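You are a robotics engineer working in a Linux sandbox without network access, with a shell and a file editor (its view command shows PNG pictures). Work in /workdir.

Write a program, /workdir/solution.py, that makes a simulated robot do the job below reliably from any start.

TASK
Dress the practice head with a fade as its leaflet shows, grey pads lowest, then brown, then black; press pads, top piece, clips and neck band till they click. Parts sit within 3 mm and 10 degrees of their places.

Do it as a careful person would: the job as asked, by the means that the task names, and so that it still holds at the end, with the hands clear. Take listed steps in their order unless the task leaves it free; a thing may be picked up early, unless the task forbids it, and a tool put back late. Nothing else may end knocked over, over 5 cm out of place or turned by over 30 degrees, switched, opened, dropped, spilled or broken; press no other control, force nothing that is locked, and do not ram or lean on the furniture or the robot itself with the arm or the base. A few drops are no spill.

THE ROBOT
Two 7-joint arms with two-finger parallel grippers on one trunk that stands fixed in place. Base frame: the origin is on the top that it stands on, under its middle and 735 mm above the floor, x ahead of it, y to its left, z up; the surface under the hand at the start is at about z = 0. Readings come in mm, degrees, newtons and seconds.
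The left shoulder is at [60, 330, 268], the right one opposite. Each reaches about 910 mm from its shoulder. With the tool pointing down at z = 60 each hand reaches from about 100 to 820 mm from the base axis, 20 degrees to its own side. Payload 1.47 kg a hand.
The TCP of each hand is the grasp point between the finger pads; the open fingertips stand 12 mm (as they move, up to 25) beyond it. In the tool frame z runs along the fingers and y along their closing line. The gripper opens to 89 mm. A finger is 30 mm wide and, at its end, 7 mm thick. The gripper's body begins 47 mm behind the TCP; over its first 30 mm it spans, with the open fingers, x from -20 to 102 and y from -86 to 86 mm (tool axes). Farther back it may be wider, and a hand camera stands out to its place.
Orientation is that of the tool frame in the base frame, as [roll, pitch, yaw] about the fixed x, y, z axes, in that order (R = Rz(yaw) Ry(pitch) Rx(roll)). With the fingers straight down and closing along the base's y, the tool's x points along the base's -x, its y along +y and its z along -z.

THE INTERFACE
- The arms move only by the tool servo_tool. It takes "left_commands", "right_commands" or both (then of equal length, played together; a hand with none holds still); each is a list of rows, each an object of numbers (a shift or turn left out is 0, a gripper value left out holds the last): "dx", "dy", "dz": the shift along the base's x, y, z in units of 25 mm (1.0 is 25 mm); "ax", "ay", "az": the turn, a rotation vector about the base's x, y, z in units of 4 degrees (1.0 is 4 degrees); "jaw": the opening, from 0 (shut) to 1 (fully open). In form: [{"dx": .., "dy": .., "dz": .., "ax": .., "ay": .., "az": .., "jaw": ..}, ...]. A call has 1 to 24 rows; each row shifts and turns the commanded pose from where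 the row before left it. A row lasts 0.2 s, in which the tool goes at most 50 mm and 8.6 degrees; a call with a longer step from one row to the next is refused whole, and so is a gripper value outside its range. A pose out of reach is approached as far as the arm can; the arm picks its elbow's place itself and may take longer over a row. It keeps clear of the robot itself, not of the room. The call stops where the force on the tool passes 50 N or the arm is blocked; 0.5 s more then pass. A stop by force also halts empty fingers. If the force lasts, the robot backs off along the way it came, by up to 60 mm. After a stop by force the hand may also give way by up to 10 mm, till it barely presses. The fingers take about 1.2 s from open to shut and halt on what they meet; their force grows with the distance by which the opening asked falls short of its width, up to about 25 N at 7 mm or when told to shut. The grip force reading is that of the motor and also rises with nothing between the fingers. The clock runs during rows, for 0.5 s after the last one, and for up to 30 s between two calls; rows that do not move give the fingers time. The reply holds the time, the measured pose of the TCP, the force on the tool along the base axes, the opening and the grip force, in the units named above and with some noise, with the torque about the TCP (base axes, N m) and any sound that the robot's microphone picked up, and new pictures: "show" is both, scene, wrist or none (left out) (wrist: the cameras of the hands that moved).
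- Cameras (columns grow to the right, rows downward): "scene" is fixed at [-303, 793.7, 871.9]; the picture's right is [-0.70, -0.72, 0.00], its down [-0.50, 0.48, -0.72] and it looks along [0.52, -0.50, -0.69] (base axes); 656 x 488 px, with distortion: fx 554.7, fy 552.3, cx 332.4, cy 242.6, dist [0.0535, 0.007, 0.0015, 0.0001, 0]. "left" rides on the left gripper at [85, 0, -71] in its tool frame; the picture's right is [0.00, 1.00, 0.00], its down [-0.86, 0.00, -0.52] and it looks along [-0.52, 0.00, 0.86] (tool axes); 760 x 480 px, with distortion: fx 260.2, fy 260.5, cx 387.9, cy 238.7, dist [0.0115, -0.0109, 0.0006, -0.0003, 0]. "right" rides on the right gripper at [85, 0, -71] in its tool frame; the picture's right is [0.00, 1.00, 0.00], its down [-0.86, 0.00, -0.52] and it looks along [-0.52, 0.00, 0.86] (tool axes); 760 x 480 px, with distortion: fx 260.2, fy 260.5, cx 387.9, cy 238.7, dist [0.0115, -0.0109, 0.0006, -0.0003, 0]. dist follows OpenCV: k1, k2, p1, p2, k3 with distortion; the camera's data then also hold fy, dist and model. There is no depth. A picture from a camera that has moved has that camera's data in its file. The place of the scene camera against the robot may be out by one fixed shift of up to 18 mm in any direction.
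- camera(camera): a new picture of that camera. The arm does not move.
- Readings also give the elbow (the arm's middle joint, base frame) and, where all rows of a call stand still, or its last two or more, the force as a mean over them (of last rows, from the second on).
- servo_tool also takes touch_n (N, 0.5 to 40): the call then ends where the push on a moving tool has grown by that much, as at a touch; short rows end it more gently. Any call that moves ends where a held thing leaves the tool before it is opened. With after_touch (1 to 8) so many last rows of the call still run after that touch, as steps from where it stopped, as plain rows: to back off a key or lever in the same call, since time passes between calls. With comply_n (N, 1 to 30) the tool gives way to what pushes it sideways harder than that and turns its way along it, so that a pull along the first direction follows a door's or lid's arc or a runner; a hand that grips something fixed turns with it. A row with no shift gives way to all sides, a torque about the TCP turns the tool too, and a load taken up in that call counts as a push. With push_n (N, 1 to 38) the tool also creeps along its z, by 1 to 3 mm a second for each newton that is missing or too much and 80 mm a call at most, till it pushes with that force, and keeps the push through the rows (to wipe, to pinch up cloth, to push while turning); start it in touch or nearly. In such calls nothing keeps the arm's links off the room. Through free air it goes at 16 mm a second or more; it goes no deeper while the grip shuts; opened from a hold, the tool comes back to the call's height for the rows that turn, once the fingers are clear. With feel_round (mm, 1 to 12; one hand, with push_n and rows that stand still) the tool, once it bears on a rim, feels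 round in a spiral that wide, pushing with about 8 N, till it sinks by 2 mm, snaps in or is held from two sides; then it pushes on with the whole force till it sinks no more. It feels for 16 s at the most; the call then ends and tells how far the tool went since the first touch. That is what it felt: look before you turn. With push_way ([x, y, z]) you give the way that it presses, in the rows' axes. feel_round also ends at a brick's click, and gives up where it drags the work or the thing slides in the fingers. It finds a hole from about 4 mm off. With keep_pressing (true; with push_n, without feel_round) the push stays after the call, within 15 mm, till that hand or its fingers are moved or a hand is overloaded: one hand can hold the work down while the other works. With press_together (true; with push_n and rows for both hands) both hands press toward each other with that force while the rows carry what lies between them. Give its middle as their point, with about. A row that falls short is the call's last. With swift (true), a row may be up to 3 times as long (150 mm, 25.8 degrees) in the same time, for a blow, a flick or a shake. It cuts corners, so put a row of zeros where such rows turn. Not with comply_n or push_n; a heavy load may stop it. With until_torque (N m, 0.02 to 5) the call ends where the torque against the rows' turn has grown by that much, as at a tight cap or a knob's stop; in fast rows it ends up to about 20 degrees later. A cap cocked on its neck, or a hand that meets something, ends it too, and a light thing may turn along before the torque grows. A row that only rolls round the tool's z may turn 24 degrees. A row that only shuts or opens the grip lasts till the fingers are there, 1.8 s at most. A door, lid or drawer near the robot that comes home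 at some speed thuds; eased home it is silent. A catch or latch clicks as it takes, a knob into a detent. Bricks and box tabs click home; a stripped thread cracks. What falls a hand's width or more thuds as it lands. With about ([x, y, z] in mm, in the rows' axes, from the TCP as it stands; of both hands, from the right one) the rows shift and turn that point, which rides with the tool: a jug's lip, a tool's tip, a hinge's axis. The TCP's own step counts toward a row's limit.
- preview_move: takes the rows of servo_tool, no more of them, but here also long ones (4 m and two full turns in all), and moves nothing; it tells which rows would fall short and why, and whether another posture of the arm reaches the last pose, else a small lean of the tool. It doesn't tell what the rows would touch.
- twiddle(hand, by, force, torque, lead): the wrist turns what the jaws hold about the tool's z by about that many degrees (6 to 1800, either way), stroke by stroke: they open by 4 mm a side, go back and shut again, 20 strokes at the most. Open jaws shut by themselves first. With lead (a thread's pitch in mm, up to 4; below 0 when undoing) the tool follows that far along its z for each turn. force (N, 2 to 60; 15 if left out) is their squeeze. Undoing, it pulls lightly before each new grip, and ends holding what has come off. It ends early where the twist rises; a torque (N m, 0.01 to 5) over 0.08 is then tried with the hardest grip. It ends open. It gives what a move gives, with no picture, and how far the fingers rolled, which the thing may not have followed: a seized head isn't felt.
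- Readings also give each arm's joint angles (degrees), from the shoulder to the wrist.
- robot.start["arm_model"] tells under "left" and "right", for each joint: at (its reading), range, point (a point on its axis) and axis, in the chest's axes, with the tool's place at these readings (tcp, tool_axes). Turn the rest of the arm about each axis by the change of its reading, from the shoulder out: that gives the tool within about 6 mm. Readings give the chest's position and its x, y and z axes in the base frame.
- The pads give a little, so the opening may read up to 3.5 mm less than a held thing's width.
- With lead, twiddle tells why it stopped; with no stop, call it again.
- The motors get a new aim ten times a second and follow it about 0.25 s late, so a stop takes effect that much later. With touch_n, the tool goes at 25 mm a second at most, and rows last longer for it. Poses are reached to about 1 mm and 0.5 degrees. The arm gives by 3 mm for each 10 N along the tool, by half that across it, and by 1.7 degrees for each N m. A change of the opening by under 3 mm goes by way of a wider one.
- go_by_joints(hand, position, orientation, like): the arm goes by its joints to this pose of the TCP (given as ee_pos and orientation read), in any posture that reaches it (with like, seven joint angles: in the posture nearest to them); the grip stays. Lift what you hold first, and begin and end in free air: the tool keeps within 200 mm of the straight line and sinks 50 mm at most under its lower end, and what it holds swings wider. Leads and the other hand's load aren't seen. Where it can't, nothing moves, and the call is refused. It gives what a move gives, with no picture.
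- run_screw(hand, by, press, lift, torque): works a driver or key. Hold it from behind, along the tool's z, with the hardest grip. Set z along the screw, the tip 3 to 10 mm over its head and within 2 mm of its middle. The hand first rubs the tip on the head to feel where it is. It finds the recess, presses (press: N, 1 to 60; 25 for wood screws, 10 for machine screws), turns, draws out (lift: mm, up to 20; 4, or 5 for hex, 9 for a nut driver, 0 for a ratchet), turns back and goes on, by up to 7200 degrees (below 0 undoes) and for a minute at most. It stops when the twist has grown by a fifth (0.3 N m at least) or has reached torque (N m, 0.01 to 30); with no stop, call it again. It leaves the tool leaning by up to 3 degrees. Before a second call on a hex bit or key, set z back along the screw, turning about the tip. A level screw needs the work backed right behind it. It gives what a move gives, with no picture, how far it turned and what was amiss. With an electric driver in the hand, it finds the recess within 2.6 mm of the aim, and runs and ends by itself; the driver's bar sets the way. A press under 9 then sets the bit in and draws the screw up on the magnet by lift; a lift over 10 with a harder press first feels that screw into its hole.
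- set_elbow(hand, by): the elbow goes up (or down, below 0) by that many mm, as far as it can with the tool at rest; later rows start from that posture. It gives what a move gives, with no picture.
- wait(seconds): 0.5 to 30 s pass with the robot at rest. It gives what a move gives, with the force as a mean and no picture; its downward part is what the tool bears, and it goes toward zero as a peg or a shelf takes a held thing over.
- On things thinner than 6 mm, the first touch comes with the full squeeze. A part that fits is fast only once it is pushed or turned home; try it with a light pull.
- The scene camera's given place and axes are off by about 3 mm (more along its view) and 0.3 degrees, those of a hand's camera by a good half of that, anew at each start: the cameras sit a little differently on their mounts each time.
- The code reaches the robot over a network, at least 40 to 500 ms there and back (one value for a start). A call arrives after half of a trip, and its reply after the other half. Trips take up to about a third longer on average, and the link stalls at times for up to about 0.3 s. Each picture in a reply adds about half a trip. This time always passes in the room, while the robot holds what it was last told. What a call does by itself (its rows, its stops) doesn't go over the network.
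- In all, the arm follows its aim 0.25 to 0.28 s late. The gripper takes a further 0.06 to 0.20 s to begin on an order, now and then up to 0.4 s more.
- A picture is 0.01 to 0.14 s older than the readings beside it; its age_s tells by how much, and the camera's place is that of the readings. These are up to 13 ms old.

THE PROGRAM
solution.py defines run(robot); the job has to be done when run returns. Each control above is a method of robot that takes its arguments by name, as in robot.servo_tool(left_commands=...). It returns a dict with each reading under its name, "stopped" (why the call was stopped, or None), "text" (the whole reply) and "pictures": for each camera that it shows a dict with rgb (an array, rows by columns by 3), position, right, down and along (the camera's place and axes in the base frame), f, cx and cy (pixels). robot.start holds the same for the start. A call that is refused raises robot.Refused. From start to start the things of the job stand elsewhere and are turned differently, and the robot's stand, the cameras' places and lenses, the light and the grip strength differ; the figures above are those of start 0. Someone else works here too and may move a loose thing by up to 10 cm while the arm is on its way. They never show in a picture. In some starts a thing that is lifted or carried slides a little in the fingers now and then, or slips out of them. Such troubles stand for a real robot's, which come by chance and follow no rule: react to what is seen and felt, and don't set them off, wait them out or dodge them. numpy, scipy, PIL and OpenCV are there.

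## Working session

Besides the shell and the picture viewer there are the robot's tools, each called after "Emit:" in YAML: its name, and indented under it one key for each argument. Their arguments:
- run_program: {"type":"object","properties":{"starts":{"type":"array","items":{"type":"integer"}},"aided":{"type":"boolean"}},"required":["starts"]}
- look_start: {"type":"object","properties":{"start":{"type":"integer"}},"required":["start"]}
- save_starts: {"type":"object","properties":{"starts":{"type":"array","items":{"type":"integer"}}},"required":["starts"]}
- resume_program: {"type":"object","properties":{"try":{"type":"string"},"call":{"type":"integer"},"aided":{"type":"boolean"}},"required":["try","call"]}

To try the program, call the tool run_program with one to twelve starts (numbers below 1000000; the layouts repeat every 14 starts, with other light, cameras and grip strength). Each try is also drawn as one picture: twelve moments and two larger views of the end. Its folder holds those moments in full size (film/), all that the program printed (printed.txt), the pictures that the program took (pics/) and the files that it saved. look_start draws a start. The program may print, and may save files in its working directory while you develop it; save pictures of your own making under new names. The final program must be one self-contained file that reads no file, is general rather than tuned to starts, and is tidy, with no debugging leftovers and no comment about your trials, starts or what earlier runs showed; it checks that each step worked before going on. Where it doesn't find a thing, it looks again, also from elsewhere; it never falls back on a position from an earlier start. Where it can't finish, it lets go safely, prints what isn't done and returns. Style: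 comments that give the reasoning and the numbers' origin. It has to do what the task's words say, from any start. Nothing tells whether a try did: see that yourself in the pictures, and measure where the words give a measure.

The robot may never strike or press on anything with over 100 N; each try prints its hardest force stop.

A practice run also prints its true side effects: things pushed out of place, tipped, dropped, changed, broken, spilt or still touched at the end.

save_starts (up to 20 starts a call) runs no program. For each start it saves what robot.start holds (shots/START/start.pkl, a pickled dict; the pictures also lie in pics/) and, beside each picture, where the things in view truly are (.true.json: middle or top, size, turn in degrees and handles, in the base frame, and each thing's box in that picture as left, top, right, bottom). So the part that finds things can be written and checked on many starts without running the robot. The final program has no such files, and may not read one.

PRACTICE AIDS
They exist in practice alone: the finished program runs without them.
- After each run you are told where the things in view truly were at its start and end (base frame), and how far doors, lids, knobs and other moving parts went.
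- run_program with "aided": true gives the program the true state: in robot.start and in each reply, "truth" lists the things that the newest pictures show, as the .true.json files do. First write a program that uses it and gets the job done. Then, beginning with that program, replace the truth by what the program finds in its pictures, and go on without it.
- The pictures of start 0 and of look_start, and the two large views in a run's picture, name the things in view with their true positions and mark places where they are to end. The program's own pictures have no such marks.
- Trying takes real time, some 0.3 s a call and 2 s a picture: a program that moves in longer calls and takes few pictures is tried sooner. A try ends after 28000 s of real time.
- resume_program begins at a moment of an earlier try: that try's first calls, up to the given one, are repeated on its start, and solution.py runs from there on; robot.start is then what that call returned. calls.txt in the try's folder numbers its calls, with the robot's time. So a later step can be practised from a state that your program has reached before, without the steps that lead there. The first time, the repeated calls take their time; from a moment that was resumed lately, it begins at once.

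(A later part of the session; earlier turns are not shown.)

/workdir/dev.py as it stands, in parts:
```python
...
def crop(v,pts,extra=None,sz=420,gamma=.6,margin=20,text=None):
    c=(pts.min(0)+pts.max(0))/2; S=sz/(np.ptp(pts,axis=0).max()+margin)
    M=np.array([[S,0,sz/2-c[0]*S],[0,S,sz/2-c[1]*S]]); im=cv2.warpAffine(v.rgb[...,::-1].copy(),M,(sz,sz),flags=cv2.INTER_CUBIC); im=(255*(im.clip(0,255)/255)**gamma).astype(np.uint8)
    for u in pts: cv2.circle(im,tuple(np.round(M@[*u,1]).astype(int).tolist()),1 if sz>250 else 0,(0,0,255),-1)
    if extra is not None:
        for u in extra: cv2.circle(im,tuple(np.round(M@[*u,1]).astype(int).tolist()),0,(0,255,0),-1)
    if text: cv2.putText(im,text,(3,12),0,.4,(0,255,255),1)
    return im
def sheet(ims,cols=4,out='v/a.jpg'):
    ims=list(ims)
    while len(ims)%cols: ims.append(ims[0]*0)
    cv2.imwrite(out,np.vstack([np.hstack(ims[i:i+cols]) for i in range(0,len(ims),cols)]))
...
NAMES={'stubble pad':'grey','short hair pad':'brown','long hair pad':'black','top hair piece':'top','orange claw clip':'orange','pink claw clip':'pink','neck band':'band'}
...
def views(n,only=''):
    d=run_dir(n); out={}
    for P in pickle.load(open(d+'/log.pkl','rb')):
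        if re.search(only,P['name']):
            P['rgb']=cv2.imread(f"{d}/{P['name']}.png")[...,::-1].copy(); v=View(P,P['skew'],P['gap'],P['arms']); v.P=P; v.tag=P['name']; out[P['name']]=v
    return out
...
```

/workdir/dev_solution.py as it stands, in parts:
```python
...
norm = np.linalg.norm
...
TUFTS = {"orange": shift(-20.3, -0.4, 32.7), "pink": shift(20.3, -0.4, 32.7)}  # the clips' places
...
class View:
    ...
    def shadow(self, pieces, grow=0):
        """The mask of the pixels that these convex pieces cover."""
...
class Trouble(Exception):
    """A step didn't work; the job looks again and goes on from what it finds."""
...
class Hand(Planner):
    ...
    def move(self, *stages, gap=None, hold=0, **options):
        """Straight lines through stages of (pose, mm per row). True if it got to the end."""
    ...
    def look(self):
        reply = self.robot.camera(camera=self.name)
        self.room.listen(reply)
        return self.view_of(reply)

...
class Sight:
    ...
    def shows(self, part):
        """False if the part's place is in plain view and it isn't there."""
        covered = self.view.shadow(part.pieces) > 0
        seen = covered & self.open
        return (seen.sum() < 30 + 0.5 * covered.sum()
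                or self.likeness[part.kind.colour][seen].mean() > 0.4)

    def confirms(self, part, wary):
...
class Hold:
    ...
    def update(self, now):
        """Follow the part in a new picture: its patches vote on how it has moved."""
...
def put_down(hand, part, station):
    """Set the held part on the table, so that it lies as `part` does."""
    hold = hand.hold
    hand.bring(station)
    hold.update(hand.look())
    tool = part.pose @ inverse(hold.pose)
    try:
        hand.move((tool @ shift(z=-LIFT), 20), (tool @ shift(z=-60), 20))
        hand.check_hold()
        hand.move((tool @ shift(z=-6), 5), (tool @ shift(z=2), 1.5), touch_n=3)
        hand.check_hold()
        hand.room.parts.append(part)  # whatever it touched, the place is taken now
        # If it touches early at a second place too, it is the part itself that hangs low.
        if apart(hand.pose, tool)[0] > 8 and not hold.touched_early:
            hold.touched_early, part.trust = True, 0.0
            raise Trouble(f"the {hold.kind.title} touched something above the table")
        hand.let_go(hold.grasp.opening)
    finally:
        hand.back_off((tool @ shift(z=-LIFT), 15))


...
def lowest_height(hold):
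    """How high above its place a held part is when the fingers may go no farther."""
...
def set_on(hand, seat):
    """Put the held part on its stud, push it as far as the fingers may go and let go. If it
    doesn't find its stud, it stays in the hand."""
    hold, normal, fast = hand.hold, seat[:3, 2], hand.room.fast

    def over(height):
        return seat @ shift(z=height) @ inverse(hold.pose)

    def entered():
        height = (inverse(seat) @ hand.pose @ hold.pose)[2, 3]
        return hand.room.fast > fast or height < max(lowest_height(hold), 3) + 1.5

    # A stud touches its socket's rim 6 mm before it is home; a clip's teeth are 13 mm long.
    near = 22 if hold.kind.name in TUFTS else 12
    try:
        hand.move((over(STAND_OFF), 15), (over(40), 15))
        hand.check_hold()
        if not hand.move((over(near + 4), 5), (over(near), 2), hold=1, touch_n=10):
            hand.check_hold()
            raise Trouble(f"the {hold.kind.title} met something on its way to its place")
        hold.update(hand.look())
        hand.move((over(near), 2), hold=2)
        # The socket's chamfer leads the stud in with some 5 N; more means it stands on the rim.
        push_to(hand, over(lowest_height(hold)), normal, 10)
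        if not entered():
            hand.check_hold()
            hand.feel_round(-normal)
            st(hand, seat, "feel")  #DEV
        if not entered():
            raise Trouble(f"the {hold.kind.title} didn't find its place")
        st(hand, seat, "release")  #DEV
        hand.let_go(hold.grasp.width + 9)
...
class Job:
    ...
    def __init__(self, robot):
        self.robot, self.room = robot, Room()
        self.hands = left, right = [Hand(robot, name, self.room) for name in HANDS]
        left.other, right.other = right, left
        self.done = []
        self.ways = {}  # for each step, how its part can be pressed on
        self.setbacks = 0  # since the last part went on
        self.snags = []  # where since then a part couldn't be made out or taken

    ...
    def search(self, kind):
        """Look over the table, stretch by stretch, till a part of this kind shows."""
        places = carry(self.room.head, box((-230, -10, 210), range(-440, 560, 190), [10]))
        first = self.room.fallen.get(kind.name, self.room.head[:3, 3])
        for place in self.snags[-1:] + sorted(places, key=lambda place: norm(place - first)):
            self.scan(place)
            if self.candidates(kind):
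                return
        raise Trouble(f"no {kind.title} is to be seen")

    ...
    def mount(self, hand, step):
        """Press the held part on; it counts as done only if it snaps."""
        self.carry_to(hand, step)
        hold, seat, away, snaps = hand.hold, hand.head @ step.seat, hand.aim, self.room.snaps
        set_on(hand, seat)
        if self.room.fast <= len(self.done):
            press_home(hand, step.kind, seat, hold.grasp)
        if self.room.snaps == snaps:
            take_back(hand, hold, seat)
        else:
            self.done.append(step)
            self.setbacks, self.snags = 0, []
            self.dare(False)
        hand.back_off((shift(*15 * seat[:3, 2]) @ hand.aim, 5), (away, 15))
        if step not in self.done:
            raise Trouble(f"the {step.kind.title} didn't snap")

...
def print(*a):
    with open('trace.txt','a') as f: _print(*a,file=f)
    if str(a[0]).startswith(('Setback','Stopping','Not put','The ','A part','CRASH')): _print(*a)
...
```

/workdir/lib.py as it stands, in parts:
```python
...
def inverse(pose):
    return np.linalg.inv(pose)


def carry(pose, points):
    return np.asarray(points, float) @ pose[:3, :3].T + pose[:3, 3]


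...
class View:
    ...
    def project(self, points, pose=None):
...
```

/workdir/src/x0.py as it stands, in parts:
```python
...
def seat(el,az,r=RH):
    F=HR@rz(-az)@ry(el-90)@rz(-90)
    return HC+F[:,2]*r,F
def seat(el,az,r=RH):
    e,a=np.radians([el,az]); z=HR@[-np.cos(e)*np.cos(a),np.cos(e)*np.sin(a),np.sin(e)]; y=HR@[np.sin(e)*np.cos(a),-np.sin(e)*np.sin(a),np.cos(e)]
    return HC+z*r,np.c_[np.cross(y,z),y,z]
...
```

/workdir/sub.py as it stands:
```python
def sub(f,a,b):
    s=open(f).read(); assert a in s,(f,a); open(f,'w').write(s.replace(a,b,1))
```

```bash
cd /workdir && python3 - <<'E'
from sub import sub
F='prog/75_table.py'
sub(F,'''        """False if the part's place is in plain view and it isn't there."""
        covered = self.view.shadow(part.pieces) > 0
        seen = covered & self.open
        return (seen.sum() < 30 + 0.5 * covered.sum()
                or self.likeness[part.kind.colour][seen].mean() > 0.4)
''','''        """False if the part's place is in plain view from above and it isn't there."""
        covered, up = self.view.shadow(part.pieces) > 0, self.view.place - part.place
        seen = covered & self.open
        return (up[2] < 0.75 * norm(up) or seen.sum() < 30 + 0.5 * covered.sum()
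                or self.likeness[part.kind.colour][seen].mean() > 0.3)
''')
F='prog/85_handle.py'
sub(F,'''        return hand.room.fast > fast or height < max(lowest_height(hold), 3) + 1.5
''','''        # A pad stays on its stud unlatched, but a clip would slide off its sloping tuft.
        return hand.room.fast > fast or not clip and height < max(lowest_height(hold), 3.5) + 1
''')
sub(F,'''    hold, normal, fast = hand.hold, seat[:3, 2], hand.room.fast

    def over''','''    hold, normal, fast = hand.hold, seat[:3, 2], hand.room.fast
    clip = hold.kind.name in TUFTS

    def over''')
sub(F,'near = 22 if hold.kind.name in TUFTS else 12','near = 22 if clip else 12')
sub(F,'''        hold.update(hand.look())
        hand.move((over(near), 2), hold=2)''','''        hold.update(hand.look())
        if lowest_height(hold) > 4.5:
            raise Trouble(f"the {hold.kind.title} has slid too deep into the fingers")
        hand.move((over(near), 2), hold=2)''')
sub(F,'''normal, 10)''','''normal, 16 if clip else 10)''')
F='prog/90_job.py'
sub(F,'''        raise Trouble(f"no {kind.title} is to be seen")''','''        self.searches += 1
        raise (Trouble if self.searches < 4 else GiveUp)(f"no {kind.title} is to be seen")''')
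sub(F,'''        self.snags = []  # where''','''        self.searches = 0  # how often since then the whole table was searched in vain
        self.snags = []  # where''')
sub(F,'self.setbacks, self.snags = 0, []','self.setbacks, self.searches, self.snags = 0, 0, []')
E
sh build.sh; cp dev_solution.py solution.py
```

```text
(no output)
```

Emit:
run_program:
  starts: [23,25,27,28]
  aided: true

```text
start 23: the program ran to its end; ended at 1004 s after 545 calls; force stops 0; side effects: none; picture: runs/026_start23/film.png
truly, at the start (base frame, mm): stubble pad middle [224.0, 391.0, 7.0], turned -32.0 degrees; stubble pad middle [368.0, 364.0, 7.0], turned -36.0 degrees; stubble pad middle [565.0, 95.0, 7.0], turned 167.0 degrees; short hair pad middle [73.0, 188.0, 10.0], turned -107.0 degrees; short hair pad middle [310.0, 110.0, 10.0], turned -57.0 degrees; short hair pad middle [220.0, -99.0, 10.0], turned 161.0 degrees; long hair pad middle [235.0, 238.0, 11.0], turned -88.0 degrees; long hair pad middle [335.0, 266.0, 11.0], turned -70.0 degrees; long hair pad middle [376.0, -148.0, 11.0], turned -44.0 degrees; top hair piece middle [483.0, 222.0, 24.0], turned -104.0 degrees; orange claw clip middle [461.0, 108.0, 15.0], turned -111.0 degrees; pink claw clip middle [537.0, 15.0, 15.0], turned 141.0 degrees; neck band middle [330.0, -436.0, 28.0], turned 136.0 degrees
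truly, at the end (base frame, mm): stubble pad middle [312.0, 45.0, 178.0], turned -107.0 degrees; stubble pad middle [305.0, -5.0, 194.0], turned -90.0 degrees; stubble pad middle [312.0, -55.0, 178.0], turned -73.0 degrees; short hair pad middle [348.0, 52.0, 203.0], turned -105.0 degrees; short hair pad middle [348.0, -62.0, 203.0], turned -75.0 degrees; short hair pad middle [340.0, -5.0, 221.0], turned 90.0 degrees; long hair pad middle [386.0, -5.0, 230.0], turned -91.0 degrees; long hair pad middle [392.0, 46.0, 213.0], turned -108.0 degrees; long hair pad middle [392.0, -57.0, 213.0], turned -73.0 degrees; top hair piece middle [450.0, -5.0, 192.0], turned -90.0 degrees; orange claw clip middle [458.0, 15.0, 227.0], turned 90.0 degrees; pink claw clip middle [458.0, -25.0, 227.0], turned -90.0 degrees; neck band middle [266.0, -5.0, 117.0], turned -90.0 degrees
Setback: the black pad slipped out of the fingers.
Setback: the neck band slipped out of the fingers.
The head is dressed.

start 25: the program ran to its end; ended at 1078 s after 492 calls; force stops 0; side effects: none; picture: runs/026_start25/film.png
truly, at the start (base frame, mm): stubble pad middle [250.0, 336.0, 7.0], turned 146.0 degrees; stubble pad middle [99.0, -2.0, 7.0], turned -118.0 degrees; stubble pad middle [201.0, -471.0, 7.0], turned -69.0 degrees; short hair pad middle [361.0, 309.0, 10.0], turned -78.0 degrees; short hair pad middle [100.0, 87.0, 10.0], turned -81.0 degrees; short hair pad middle [302.0, -486.0, 10.0], turned -89.0 degrees; long hair pad middle [213.0, 207.0, 11.0], turned -95.0 degrees; long hair pad middle [218.0, 10.0, 11.0], turned -104.0 degrees; long hair pad middle [222.0, -372.0, 11.0], turned -87.0 degrees; top hair piece middle [501.0, 116.0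, 24.0], turned -61.0 degrees; orange claw clip middle [404.0, -432.0, 15.0], turned 103.0 degrees; pink claw clip middle [335.0, -225.0, 15.0], turned -162.0 degrees; neck band middle [371.0, -368.0, 28.0], turned -175.0 degrees
truly, at the end (base frame, mm): stubble pad middle [204.0, 23.0, 41.0], turned 75.0 degrees; stubble pad middle [262.0, -55.0, 178.0], turned -106.0 degrees; stubble pad middle [255.0, -105.0, 194.0], turned -90.0 degrees; short hair pad middle [361.0, 309.0, 10.0], turned -78.0 degrees; short hair pad middle [100.0, 87.0, 10.0], turned -81.0 degrees; short hair pad middle [302.0, -486.0, 10.0], turned -89.0 degrees; long hair pad middle [213.0, 207.0, 11.0], turned -95.0 degrees; long hair pad middle [224.0, 13.0, 11.0], turned -100.0 degrees; long hair pad middle [222.0, -372.0, 11.0], turned -87.0 degrees; top hair piece middle [501.0, 116.0, 24.0], turned -61.0 degrees; orange claw clip middle [404.0, -432.0, 15.0], turned 103.0 degrees; pink claw clip middle [335.0, -225.0, 15.0], turned -162.0 degrees; neck band middle [371.0, -368.0, 28.0], turned -175.0 degrees
Setback: the grey pad slipped out of the fingers.
Setback: the grey pad is no longer where it was.
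Setback: the grey pad didn't show clearly where it was expected.
Setback: the fingers didn't get hold of the grey pad.
Setback: the grey pad is no longer where it was.
Setback: the grey pad didn't show clearly where it was expected.
Setback: the fingers didn't get hold of the grey pad.
Setback: the grey pad is no longer where it was.
Setback: the grey pad is no longer where it was.
Setback: the grey pad is no longer where it was.
Setback: the grey pad didn't show clearly where it was expected.
Setback: the grey pad didn't show clearly where it was expected.
Setback: the grey pad is no longer where it was.
Setback: the fingers didn't get hold of the grey pad.
Setback: the fingers didn't get hold of the grey pad.
Setback: the grey pad didn't show clearly where it was expected.
Setback: no grey pad is to be seen.
Setback: the grey pad didn't show clearly where it was expected.
Setback: no grey pad is to be seen.
Stopping: dev.
Not put on: grey pad, brown pad, brown pad, brown pad, black pad, black pad, black pad, top piece, orange clip, pink clip, neck band.

start 27: the program ran to its end; ended at 933 s after 503 calls; force stops 0; side effects: none; picture: runs/026_start27/film.png
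truly, at the start (base frame, mm): stubble pad middle [161.0, 236.0, 7.0], turned 70.0 degrees; stubble pad middle [301.0, 441.0, 7.0], turned -6.0 degrees; stubble pad middle [158.0, -60.0, 7.0], turned -129.0 degrees; short hair pad middle [52.0, 204.0, 10.0], turned 144.0 degrees; short hair pad middle [274.0, 182.0, 10.0], turned 65.0 degrees; short hair pad middle [373.0, -309.0, 10.0], turned 146.0 degrees; long hair pad middle [236.0, 325.0, 11.0], turned -83.0 degrees; long hair pad middle [366.0, 188.0, 11.0], turned -101.0 degrees; long hair pad middle [253.0, -198.0, 11.0], turned -96.0 degrees; top hair piece middle [484.0, 217.0, 24.0], turned -80.0 degrees; orange claw clip middle [111.0, -198.0, 15.0], turned 39.0 degrees; pink claw clip middle [194.0, -282.0, 15.0], turned -18.0 degrees; neck band middle [334.0, -104.0, 28.0], turned -71.0 degrees
truly, at the end (base frame, mm): stubble pad middle [312.0, -5.0, 178.0], turned -74.0 degrees; stubble pad middle [312.0, 95.0, 178.0], turned -107.0 degrees; stubble pad middle [305.0, 45.0, 194.0], turned -90.0 degrees; short hair pad middle [348.0, -12.0, 203.0], turned -73.0 degrees; short hair pad middle [348.0, 102.0, 203.0], turned -106.0 degrees; short hair pad middle [340.0, 45.0, 221.0], turned -90.0 degrees; long hair pad middle [386.0, 45.0, 230.0], turned -89.0 degrees; long hair pad middle [392.0, -6.0, 213.0], turned -74.0 degrees; long hair pad middle [392.0, 97.0, 213.0], turned -106.0 degrees; top hair piece middle [450.0, 45.0, 192.0], turned -90.0 degrees; orange claw clip middle [458.0, 65.0, 227.0], turned 90.0 degrees; pink claw clip middle [458.0, 25.0, 227.0], turned 90.0 degrees; neck band middle [266.0, 45.0, 117.0], turned -90.0 degrees
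Setback: the right arm found no way.
Setback: the pink clip didn't show clearly where it was expected.
The head is dressed.

start 28: the program ran to its end; ended at 803 s after 429 calls; force stops 0; side effects: none; picture: runs/026_start28/film.png
truly, at the start (base frame, mm): stubble pad middle [248.0, 390.0, 7.0], turned 170.0 degrees; stubble pad middle [187.0, 598.0, 7.0], turned -143.0 degrees; stubble pad middle [451.0, -235.0, 7.0], turned -28.0 degrees; short hair pad middle [271.0, 250.0, 10.0], turned 158.0 degrees; short hair pad middle [364.0, 538.0, 10.0], turned 25.0 degrees; short hair pad middle [373.0, -22.0, 10.0], turned -154.0 degrees; long hair pad middle [135.0, 475.0, 11.0], turned -55.0 degrees; long hair pad middle [335.0, 421.0, 11.0], turned -106.0 degrees; long hair pad middle [122.0, -56.0, 11.0], turned -84.0 degrees; top hair piece middle [493.0, 365.0, 24.0], turned -105.0 degrees; orange claw clip middle [351.0, -125.0, 15.0], turned 6.0 degrees; pink claw clip middle [214.0, 34.0, 15.0], turned -72.0 degrees; neck band middle [256.0, -229.0, 28.0], turned 18.0 degrees; practice head leaflet middle [601.0, -138.0, 133.0], turned -90.0 degrees
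truly, at the end (base frame, mm): stubble pad middle [312.0, 195.0, 178.0], turned -107.0 degrees; stubble pad middle [312.0, 95.0, 178.0], turned -74.0 degrees; stubble pad middle [305.0, 145.0, 194.0], turned -90.0 degrees; short hair pad middle [348.0, 88.0, 203.0], turned 106.0 degrees; short hair pad middle [348.0, 202.0, 203.0], turned 74.0 degrees; short hair pad middle [340.0, 145.0, 221.0], turned -90.0 degrees; long hair pad middle [392.0, 93.0, 213.0], turned -74.0 degrees; long hair pad middle [392.0, 197.0, 213.0], turned -106.0 degrees; long hair pad middle [386.0, 145.0, 230.0], turned -89.0 degrees; top hair piece middle [450.0, 145.0, 192.0], turned -90.0 degrees; orange claw clip middle [458.0, 165.0, 227.0], turned 90.0 degrees; pink claw clip middle [458.0, 125.0, 227.0], turned -90.0 degrees; neck band middle [266.0, 145.0, 117.0], turned -90.0 degrees
The head is dressed.
```

```bash
cd /workdir; grep -v "    push\|POSTURE" runs/026_start25/trace.txt | cut -c1-170 | sed -n '4,200p'
```

```text
grey left direct w 43 lean 0 cost 0 merit -66 [249.6 338.6   7.6] t 41.4 call 21
  seen grey [250.  337.1   7.6] 146 ov 0.84 fit 0.87 lead 0.25 moved 2 0 ERR [ 0.6 -1.1] -0 025_measure
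grey left direct w 43 lean 0 cost 0 merit -58 [250.  337.1   7.6] t 69.6 call 25
  haul (-33, -20, 17)
    REFUSED 34 go_by_joints it found no way there; nothing moved [  18.  -53.   57.  153. -148.  -10.  -35.] [208. -12. 218.]
    # 36 go_by_joints heard: thud | stopped (left hand): the held thing left the tool; the commanded pose is now the measured one
  lost at [217.8  -2.9 213.8] 0.0 t 96.3
Setback: the grey pad slipped out of the fingers.
grey right direct w 43 lean -12 cost 7 merit -44 [212.1   7.5   7.6] t 112.5 call 44
  seen grey [219.7  13.9   7.6] -24 ov 0.73 fit 0.57 lead 0.11 moved 11 81 ERR [ 6.1 -0.3] -98 047_measure
grey right direct w 43 lean -12 cost 7 merit -45 [219.7  13.9   7.6] t 118.7 call 47
  confirm [0.56, 0.12, 0.31, 0.94] 051_pick_up
Setback: the grey pad is no longer where it was.
grey right direct w 43 lean -12 cost 7 merit -53 [219.7  13.9   7.6] t 131.4 call 53
  seen grey [211.6  22.1   7.6] -119 ov 0.76 fit 0.47 lead 0.02 moved 9 95 ERR [-4.2 -5.8] 167 056_measure
Setback: the grey pad didn't show clearly where it was expected.
grey right direct w 43 lean -12 cost 7 merit -49 [211.6  22.1   7.6] t 139.1 call 56
  seen grey [216.   20.9   7.6] 74 ov 0.78 fit 0.65 lead 0.10 moved 1 167 ERR [ 5.3 -1.2] 0 059_measure
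grey right direct w 43 lean -12 cost 7 merit -28 [216.   20.9   7.6] t 146.2 call 59
  confirm [0.58, 0.09, 0.2, 0.36] 064_pick_up
  gap 48.0 43
  short 7.105427357601002e-15 gap 48.0
Setback: the fingers didn't get hold of the grey pad.
grey right direct w 43 lean 24 cost 14 merit -40 [216.   20.9   7.6] t 168.0 call 68
  SHOVE grey [216.   20.9   7.6]
grey right direct w 43 lean 24 cost 14 merit -40 [216.   20.9   7.6] t 189.9 call 78
  seen grey [212.5  12.5   7.6] 173 ov 0.74 fit 0.60 lead 0.11 moved 11 99 ERR [-1.1  4.8] 99 086_measure
grey right direct w 43 lean 24 cost 14 merit -52 [212.5  12.5   7.6] t 208.4 call 86
  confirm [0.64, 0.1, 0.39, 2.74] 092_pick_up
Setback: the grey pad is no longer where it was.
grey right direct w 43 lean 24 cost 14 merit -60 [212.5  12.5   7.6] t 224.0 call 94
  seen grey [217.3   9.5   7.6] -111 ov 0.76 fit 0.44 lead 0.02 moved 7 75 ERR [6.  7.4] 175 097_measure
Setback: the grey pad didn't show clearly where it was expected.
grey right direct w 43 lean -24 cost 14 merit -53 [217.3   9.5   7.6] t 231.2 call 97
  seen grey [212.7  13.6   7.6] 173 ov 0.73 fit 0.56 lead 0.07 moved 7 76 ERR [-1.3  3.6] 99 102_measure
grey right direct w 43 lean 24 cost 14 merit -51 [212.7  13.6   7.6] t 243.7 call 102
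  confirm [0.64, 0.1, 0.36, 2.87] 106_pick_up
  short 23.883431834918163 gap 57.1
Setback: the fingers didn't get hold of the grey pad.
grey right direct w 43 lean -36 cost 22 merit -84 [98.5 -2.1  7.6] t 260.2 call 109
  seen grey [98.3 -2.1  7.6] -118 ov 0.89 fit 0.73 lead 0.29 moved 0 0 ERR [ 0.4 -0.8] -0 112_measure
grey right direct w 43 lean -12 cost 7 merit -34 [217.5  15.1   7.6] t 266.2 call 112
  SHOVE grey [217.5  15.1   7.6]
grey right direct w 43 lean -12 cost 7 merit -34 [217.5  15.1   7.6] t 295.2 call 122
  seen grey [224.7  15.1   7.6] 75 ov 0.77 fit 0.61 lead 0.12 moved 7 8 ERR [ -2.8 -12.5] 2 132_measure
grey right direct w 43 lean -24 cost 14 merit -36 [224.7  15.1   7.6] t 318.1 call 132
  confirm [0.54, 0.12, 0.38, 4.97] 137_pick_up
Setback: the grey pad is no longer where it was.
grey right direct w 43 lean -24 cost 14 merit -44 [224.7  15.1   7.6] t 333.1 call 139
  seen grey [212.6  16.5   7.6] 173 ov 0.73 fit 0.57 lead 0.08 moved 11 99 ERR [0.9 4. ] 100 142_measure
grey right direct w 43 lean -36 cost 22 merit -76 [98.3 -2.1  7.6] t 340.3 call 142
  haul (-39, -34, 8)
    release p=[-0.3 -0.4 -0.5] F=[ 1.  -1.5 -1.7] gap=42.8
grey right direct w 43 lean 24 cost 14 merit -96 [212.6  16.5   7.6] t 381.6 call 162
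  confirm [0.65, 0.09, 0.37, 1.79] 168_pick_up
Setback: the grey pad is no longer where it was.
grey right direct w 43 lean 0 cost 0 merit -100 [ 201.3 -472.8    7.6] t 396.5 call 170
  seen grey [ 201.9 -471.3    7.6] -70 ov 0.90 fit 0.76 lead 0.16 moved 2 0 ERR [0.5 0.5] -1 175_measure
grey right direct w 43 lean 12 cost 7 merit -65 [ 201.9 -471.3    7.6] t 406.5 call 175
  haul (-46, -28, 18)
    REFUSED 186 go_by_joints it found no way there; nothing moved [  57.  -31.   45.  153.  142.  -50. -152.] [ 194. -106.  248.]
    release p=[ 0.  -0.2 -0. ] F=[ 0.7  0.  -2.3] gap=42.9
grey right RELAY w 58 lean -12 cost 7 merit -19 [212.6  16.5   7.6] t 451.1 call 196
  seen grey [215.6  27.5   7.6] -27 ov 0.74 fit 0.48 lead 0.06 moved 15 160 ERR [-1.5  5.8] -100 200_measure
grey right direct w 43 lean -36 cost 22 merit -110 [215.6  27.5   7.6] t 460.0 call 200
  confirm [0.33, 0.21, 0.36, 7.78] 205_pick_up
Setback: the grey pad is no longer where it was.
grey right direct w 43 lean -36 cost 22 merit -118 [215.6  27.5   7.6] t 473.3 call 207
  seen grey [218.4  29.1   7.6] -104 ov 0.75 fit 0.51 lead 0.03 moved 4 77 ERR [-8.9  1.8] -177 210_measure
Setback: the grey pad didn't show clearly where it was expected.
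grey right direct w 43 lean -36 cost 22 merit -101 [218.4  29.1   7.6] t 480.2 call 210
  seen grey [209.4  15.9   7.6] -8 ov 0.74 fit 0.57 lead 0.00 moved 15 95 ERR [-3.8 -6.4] -81 213_measure
Setback: the grey pad didn't show clearly where it was expected.
grey right RELAY w 58 lean -12 cost 7 merit -21 [209.4  15.9   7.6] t 486.4 call 213
  SHOVE grey [209.4  15.9   7.6]
grey right RELAY w 58 lean -12 cost 7 merit -21 [209.4  15.9   7.6] t 510.1 call 223
  seen grey [229.   15.8   7.6] 73 ov 0.78 fit 0.54 lead 0.05 moved 18 82 ERR [ -3.5 -14.2] 3 232_measure
grey right RELAY w 43 lean -24 cost 14 merit -18 [229.   15.8   7.6] t 530.1 call 232
  confirm [0.51, 0.14, 0.31, 2.16] 237_pick_up
Setback: the grey pad is no longer where it was.
grey right RELAY w 43 lean -24 cost 14 merit -26 [229.   15.8   7.6] t 543.2 call 239
  seen grey [211.6  15.7   7.6] 169 ov 0.74 fit 0.55 lead 0.14 moved 16 95 ERR [3.9 7.6] 99 243_measure
grey right RELAY w 58 lean -12 cost 7 merit -12 [211.6  15.7   7.6] t 549.5 call 243
  confirm [0.62, 0.07, 0.34, 2.48] 247_pick_up
  gap 48.1 58
  short 3.014577520672848e-14 gap 48.1
Setback: the fingers didn't get hold of the grey pad.
grey right RELAY w 58 lean -12 cost 7 merit -20 [211.6  15.7   7.6] t 567.2 call 251
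  seen grey [219.6  11.6   7.6] 71 ov 0.74 fit 0.64 lead 0.15 moved 7 97 ERR [-9.4 -8.7] 0 254_measure
grey right RELAY w 43 lean -24 cost 14 merit -19 [219.6  11.6   7.6] t 571.2 call 254
  confirm [0.54, 0.09, 0.2, 1.02] 258_pick_up
  short 26.50127021182783 gap 56.6
Setback: the fingers didn't get hold of the grey pad.
grey right RELAY w 43 lean -36 cost 22 merit -31 [219.6  11.6   7.6] t 584.7 call 261
  SHOVE grey [219.6  11.6   7.6]
grey right RELAY w 43 lean -36 cost 22 merit -31 [219.6  11.6   7.6] t 612.9 call 272
Setback: the grey pad didn't show clearly where it was expected.
Setback: no grey pad is to be seen.
grey/over right RELAY w 43 lean 0 cost 0 merit -16 [  17.4 -640.     7.9] t 907.7 call 409
Setback: the grey pad didn't show clearly where it was expected.
Setback: no grey pad is to be seen.
Stopping: dev.
Not put on: grey pad, brown pad, brown pad, brown pad, black pad, black pad, black pad, top piece, orange clip, pink clip, neck band.
```

```bash
cd /workdir && cat > t_at.py <<'E'
"""t_at.py run x y z regex: crops round a place"""
from dev import *
import sys
run=sys.argv[1]; p=np.array(list(map(float,sys.argv[2:5]))); V=views(run,sys.argv[5]); ims=[]
for v in V.values():
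    u=v.project(p)
    if not(20<u[0]<740 and 20<u[1]<460) or norm(v.place-p)>420: continue
    T=[(NAMES[t['name']],t['centre'],t.get('tilt')) for t in v.P['truth'] if t['name'] in NAMES and norm(np.array(t['centre'])-p)<70]
    r=v.focal[0]*65/carry(inverse(v.pose),p)[2]; im=crop(v,np.array([u-r,u+r]),sz=240,text=v.tag,margin=0); ims.append(im); print(v.tag,T)
    if len(ims)>=12: break
sheet(ims,6)
E
python3 t_at.py 26.25 212 15 20 '^(047|056|059|086|132|200|232|254|27.|28.|29.|30.)_(measure|scan)'
```

```text
047_measure [('grey', [214.0, 16.0, 27.0], 3), ('black', [218.0, 9.0, 11.0], 2)]
056_measure [('grey', [214.0, 16.0, 27.0], 3), ('black', [218.0, 9.0, 11.0], 2)]
059_measure [('grey', [214.0, 16.0, 27.0], 3), ('black', [218.0, 9.0, 11.0], 2)]
086_measure [('grey', [212.0, 18.0, 26.0], 4), ('black', [213.0, 13.0, 11.0], 2)]
132_measure [('grey', [214.0, 21.0, 26.0], 4), ('black', [213.0, 15.0, 11.0], 2)]
200_measure [('grey', [214.0, 21.0, 26.0], 4), ('black', [213.0, 15.0, 11.0], 2)]
232_measure [('grey', [217.0, 23.0, 26.0], 4), ('black', [215.0, 20.0, 11.0], 2)]
254_measure [('grey', [215.0, 23.0, 26.0], 4), ('black', [213.0, 22.0, 11.0], 2)]
280_measure [('grey', [204.0, 23.0, 41.0], 86), ('black', [224.0, 13.0, 11.0], 2)]
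288_scan [('grey', [204.0, 23.0, 41.0], 86), ('black', [224.0, 13.0, 11.0], 2)]
291_scan [('grey', [204.0, 23.0, 41.0], 86), ('black', [224.0, 13.0, 11.0], 2)]
294_scan [('grey', [204.0, 23.0, 41.0], 86), ('black', [224.0, 13.0, 11.0], 2)]
```

View /workdir/v/a.jpg

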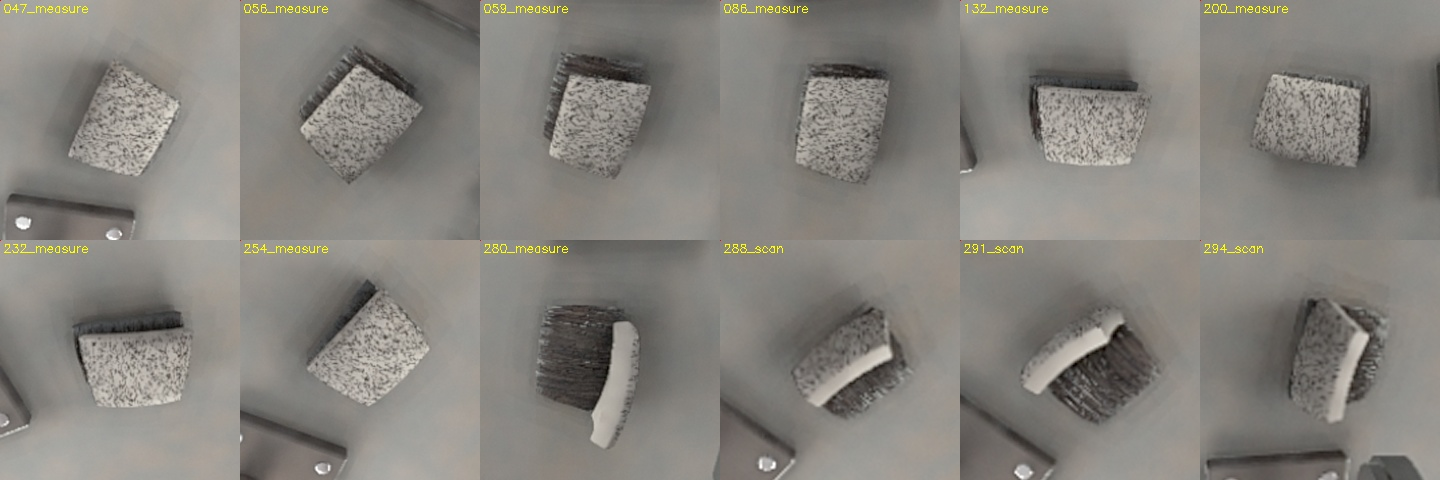

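```bash
cd /workdir && wc -l prog/* && cat prog/85_handle.py
```

```text
    89 prog/10_geometry.py
    48 prog/20_shapes.py
   165 prog/25_parts.py
   110 prog/30_camera.py
    87 prog/35_fit.py
    85 prog/40_head.py
   111 prog/60_arm.py
   107 prog/65_room.py
   459 prog/70_hand.py
   209 prog/75_table.py
    75 prog/78_held.py
   168 prog/80_plan.py
   186 prog/85_handle.py
   320 prog/90_job.py
  2219 total


# ------------------------------------------------------------------------------ handling a part

def pick_up(pick, wary):
    """Take a part from the table, unless it has been moved since it was measured."""
    hand, grasp, part = pick.hand, pick.grasp, pick.part
    tool = pick.pose @ grasp.tool
    hand.grip(min(hand.gap, grasp.opening))
    hand.travel(pick.station.joints)
    try:
        hand.move((tool @ shift(z=-50), 20), gap=grasp.opening, hold=2)
        if not Sight(hand.look(), hand.room).confirms(part, wary):
            raise Trouble(f"the {part.kind.title} is no longer where it was")
        hand.move((tool @ shift(z=-6), 5), (tool, 2), touch_n=6)
        if apart(hand.aim, tool)[0] > 2 or not hand.close_on(grasp):
            hand.barred.append(tool)
            print("  short", apart(hand.aim, tool)[0], "gap", hand.gap)  #DEV
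            raise Trouble(f"the fingers didn't get hold of the {part.kind.title}")
        # The closing fingers have brought the part into their middle and square to them.
        off = nudge(six_of(inverse(hand.pose) @ tool) * [1, 0, 1, 0, 1, 0])
        hand.hold = Hold(part.kind, grasp, off @ inverse(grasp.tool), hand.look())
        hand.room.parts.remove(part)
    except Trouble:
        part.measured_by = None
        hand.grip(grasp.opening)
        raise
    finally:
        hand.back_off((tool @ shift(z=-LIFT), 15))
    hand.check_hold()


def put_down(hand, part, station):
    """Set the held part on the table, so that it lies as `part` does."""
    hold = hand.hold
    hand.bring(station)
    hold.update(hand.look())
    tool = part.pose @ inverse(hold.pose)
    try:
        hand.move((tool @ shift(z=-LIFT), 20), (tool @ shift(z=-60), 20))
        hand.check_hold()
        hand.move((tool @ shift(z=-6), 5), (tool @ shift(z=2), 1.5), touch_n=3)
        hand.check_hold()
        hand.room.parts.append(part)  # whatever it touched, the place is taken now
        # If it touches early at a second place too, it is the part itself that hangs low.
        if apart(hand.pose, tool)[0] > 8 and not hold.touched_early:
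            hold.touched_early, part.trust = True, 0.0
            raise Trouble(f"the {hold.kind.title} touched something above the table")
        hand.let_go(hold.grasp.opening)
    finally:
        hand.back_off((tool @ shift(z=-LIFT), 15))


def shove(hands, part):
    """Push a part that leans on something, or lies where no grasp fits, into the open."""
    part.measured_by = None
    hand, joints, first, last = sweep(hands, part)
    hand.grip(0)
    hand.travel(joints)
    hand.move((first @ shift(z=-50), 15))
    if hand.move((first, 4), touch_n=5):
        hand.move((last, 5), touch_n=8)
        part.pose = shift(*(hand.pose - first)[:2, 3]) @ part.pose
        hand.back_off((first, 10))
    hand.back_off((first @ shift(z=-LIFT), 15))


def turn_over(giver):
    """Pass a part that was picked up overturned to the other hand, which takes it by its top."""
    taker, hold, kind = giver.other, giver.hold, giver.hold.kind.upright
    grasp, giving, taking = meeting(giver, kind, hold.pose @ hold.kind.turned)
    giver.travel(giving)
    taker.grip(grasp.opening)
    taker.travel(taking, alone=False)
    giver.check_hold()
    hold.update(giver.look())
    tool = giver.pose @ hold.pose @ hold.kind.turned @ grasp.tool
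    taker.move((tool @ shift(z=-45), 15))
    taker.move((tool @ shift(z=-6), 5), (tool, 2), touch_n=4)
    if apart(taker.aim, tool)[0] > 3 or not taker.close_on(grasp):
        taker.grip(grasp.opening)
        taker.back_off((tool @ shift(z=-LIFT), 15))
        raise Trouble(f"the other hand didn't get hold of the {kind.title}")
    giver.let_go(giver.gap + 20)
    giver.back_off((giver.aim @ shift(z=-STAND_OFF), 10))
    taker.hold = Hold(kind, grasp, inverse(grasp.tool), taker.look())


def push_to(hand, goal, normal, limit):
    """Move slowly toward a pose till something snaps or resists with `limit` newtons, and ease
    off. Gives how far short of the pose the hand is."""
    idle, fast = hand.force, hand.room.fast

    def short():
        return (hand.pose - goal)[:3, 3] @ normal

    hand.move((goal, 1.2), touch_n=4)
    for _ in range(12):  # the arm gives 3 mm for 10 N, so each step adds about 4 N
        print(f"    push {short():.1f} {((hand.force - idle) @ normal):.1f}N fast {hand.room.fast}", six_of(inverse(goal) @ hand.pose)[:2], (hand.force - idle) @ goal[:3, :2])  #DEV
        if hand.room.fast > fast or (hand.force - idle) @ normal > limit or short() < 0.8:
            break
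        hand.move((shift(*-1.2 * normal) @ hand.aim, 2), hold=2)
    if (hand.force - idle) @ normal > 5:
        hand.move((shift(*-normal) @ hand.pose, 2))
    return short()


# How far from the skull's middle the fingertips must stay beside a pad: at the skin, or at the
# top of the row below. A finger that opens while it bears on that row would tear it off.
SHOULDERS = {"grey": SKULL_RADIUS, "brown": 100.0, "black": 103.7}


def lowest_height(hold):
    """How high above its place a held part is when the fingers may go no farther."""
    width = hold.grasp.width
    tips = box(np.linspace(-15, 15, 7), (-width / 2, width / 2), [tip_length(width)])
    radii = norm(carry(shift(z=SKULL_RADIUS) @ inverse(hold.pose), tips), axis=1)
    height = SHOULDERS.get(hold.kind.name, 0) - radii.min()
    return height if height > 0.5 else -3.0


def set_on(hand, seat):
    """Put the held part on its stud, push it as far as the fingers may go and let go. If it
    doesn't find its stud, it stays in the hand."""
    hold, normal, fast = hand.hold, seat[:3, 2], hand.room.fast
    clip = hold.kind.name in TUFTS

    def over(height):
        return seat @ shift(z=height) @ inverse(hold.pose)

    def entered():
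        height = (inverse(seat) @ hand.pose @ hold.pose)[2, 3]
        # A pad stays on its stud unlatched, but a clip would slide off its sloping tuft.
        return hand.room.fast > fast or not clip and height < max(lowest_height(hold), 3.5) + 1

    # A stud touches its socket's rim 6 mm before it is home; a clip's teeth are 13 mm long.
    near = 22 if clip else 12
    try:
        hand.move((over(STAND_OFF), 15), (over(40), 15))
        hand.check_hold()
        if not hand.move((over(near + 4), 5), (over(near), 2), hold=1, touch_n=10):
            hand.check_hold()
            raise Trouble(f"the {hold.kind.title} met something on its way to its place")
        hold.update(hand.look())
        if lowest_height(hold) > 4.5:
            raise Trouble(f"the {hold.kind.title} has slid too deep into the fingers")
        hand.move((over(near), 2), hold=2)
        # The socket's chamfer leads the stud in with some 5 N; more means it stands on the rim.
        push_to(hand, over(lowest_height(hold)), normal, 16 if clip else 10)
        if not entered():
            hand.check_hold()
            hand.feel_round(-normal)
            st(hand, seat, "feel")  #DEV
        if not entered():
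            raise Trouble(f"the {hold.kind.title} didn't find its place")
        st(hand, seat, "release")  #DEV
        hand.let_go(hold.grasp.width + 9)
    except Trouble:
        hand.back_off((shift(*15 * normal) @ hand.pose, 5), (over(STAND_OFF), 15))
        raise


def press_home(hand, kind, seat, grasp):
    """Press on a part with the fingertips, the hand turned as for this grasp. Gives how far above
    its place the part then is: far below zero if it isn't there."""
    gap = 33 if kind.name == "top" else 4  # the top piece is pressed by its two tufts
    tool = seat @ Grasp(gap, shift(z=kind.high[2]), grasp.yaw, grasp.lean).tool
    normal = seat[:3, 2]
    hand.back_off((shift(*10 * normal) @ hand.aim, 5), (shift(*14 * normal) @ tool, 6))
    hand.grip(gap)
    height = push_to(hand, shift(*-6 * normal) @ tool, normal, 18) - 6
    hand.back_off((shift(*14 * normal) @ tool, 5))
    print("   home", round(height, 1))  #DEV
    return height


def take_back(hand, hold, seat):
    """Grasp a part that lies loose on its place again, if it is still there."""
    tool = seat @ shift(z=max(lowest_height(hold), 0) + 1) @ inverse(hold.pose)
    hand.grip(hold.grasp.opening)
    hand.move((shift(*20 * seat[:3, 2]) @ tool, 5), (tool, 2), touch_n=3)
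    if hand.close_on(hold.grasp):
        hand.hold = hold
    else:
        hand.room.lose(hold.kind, seat[:3, 3])
        hand.grip(hold.grasp.opening)
```

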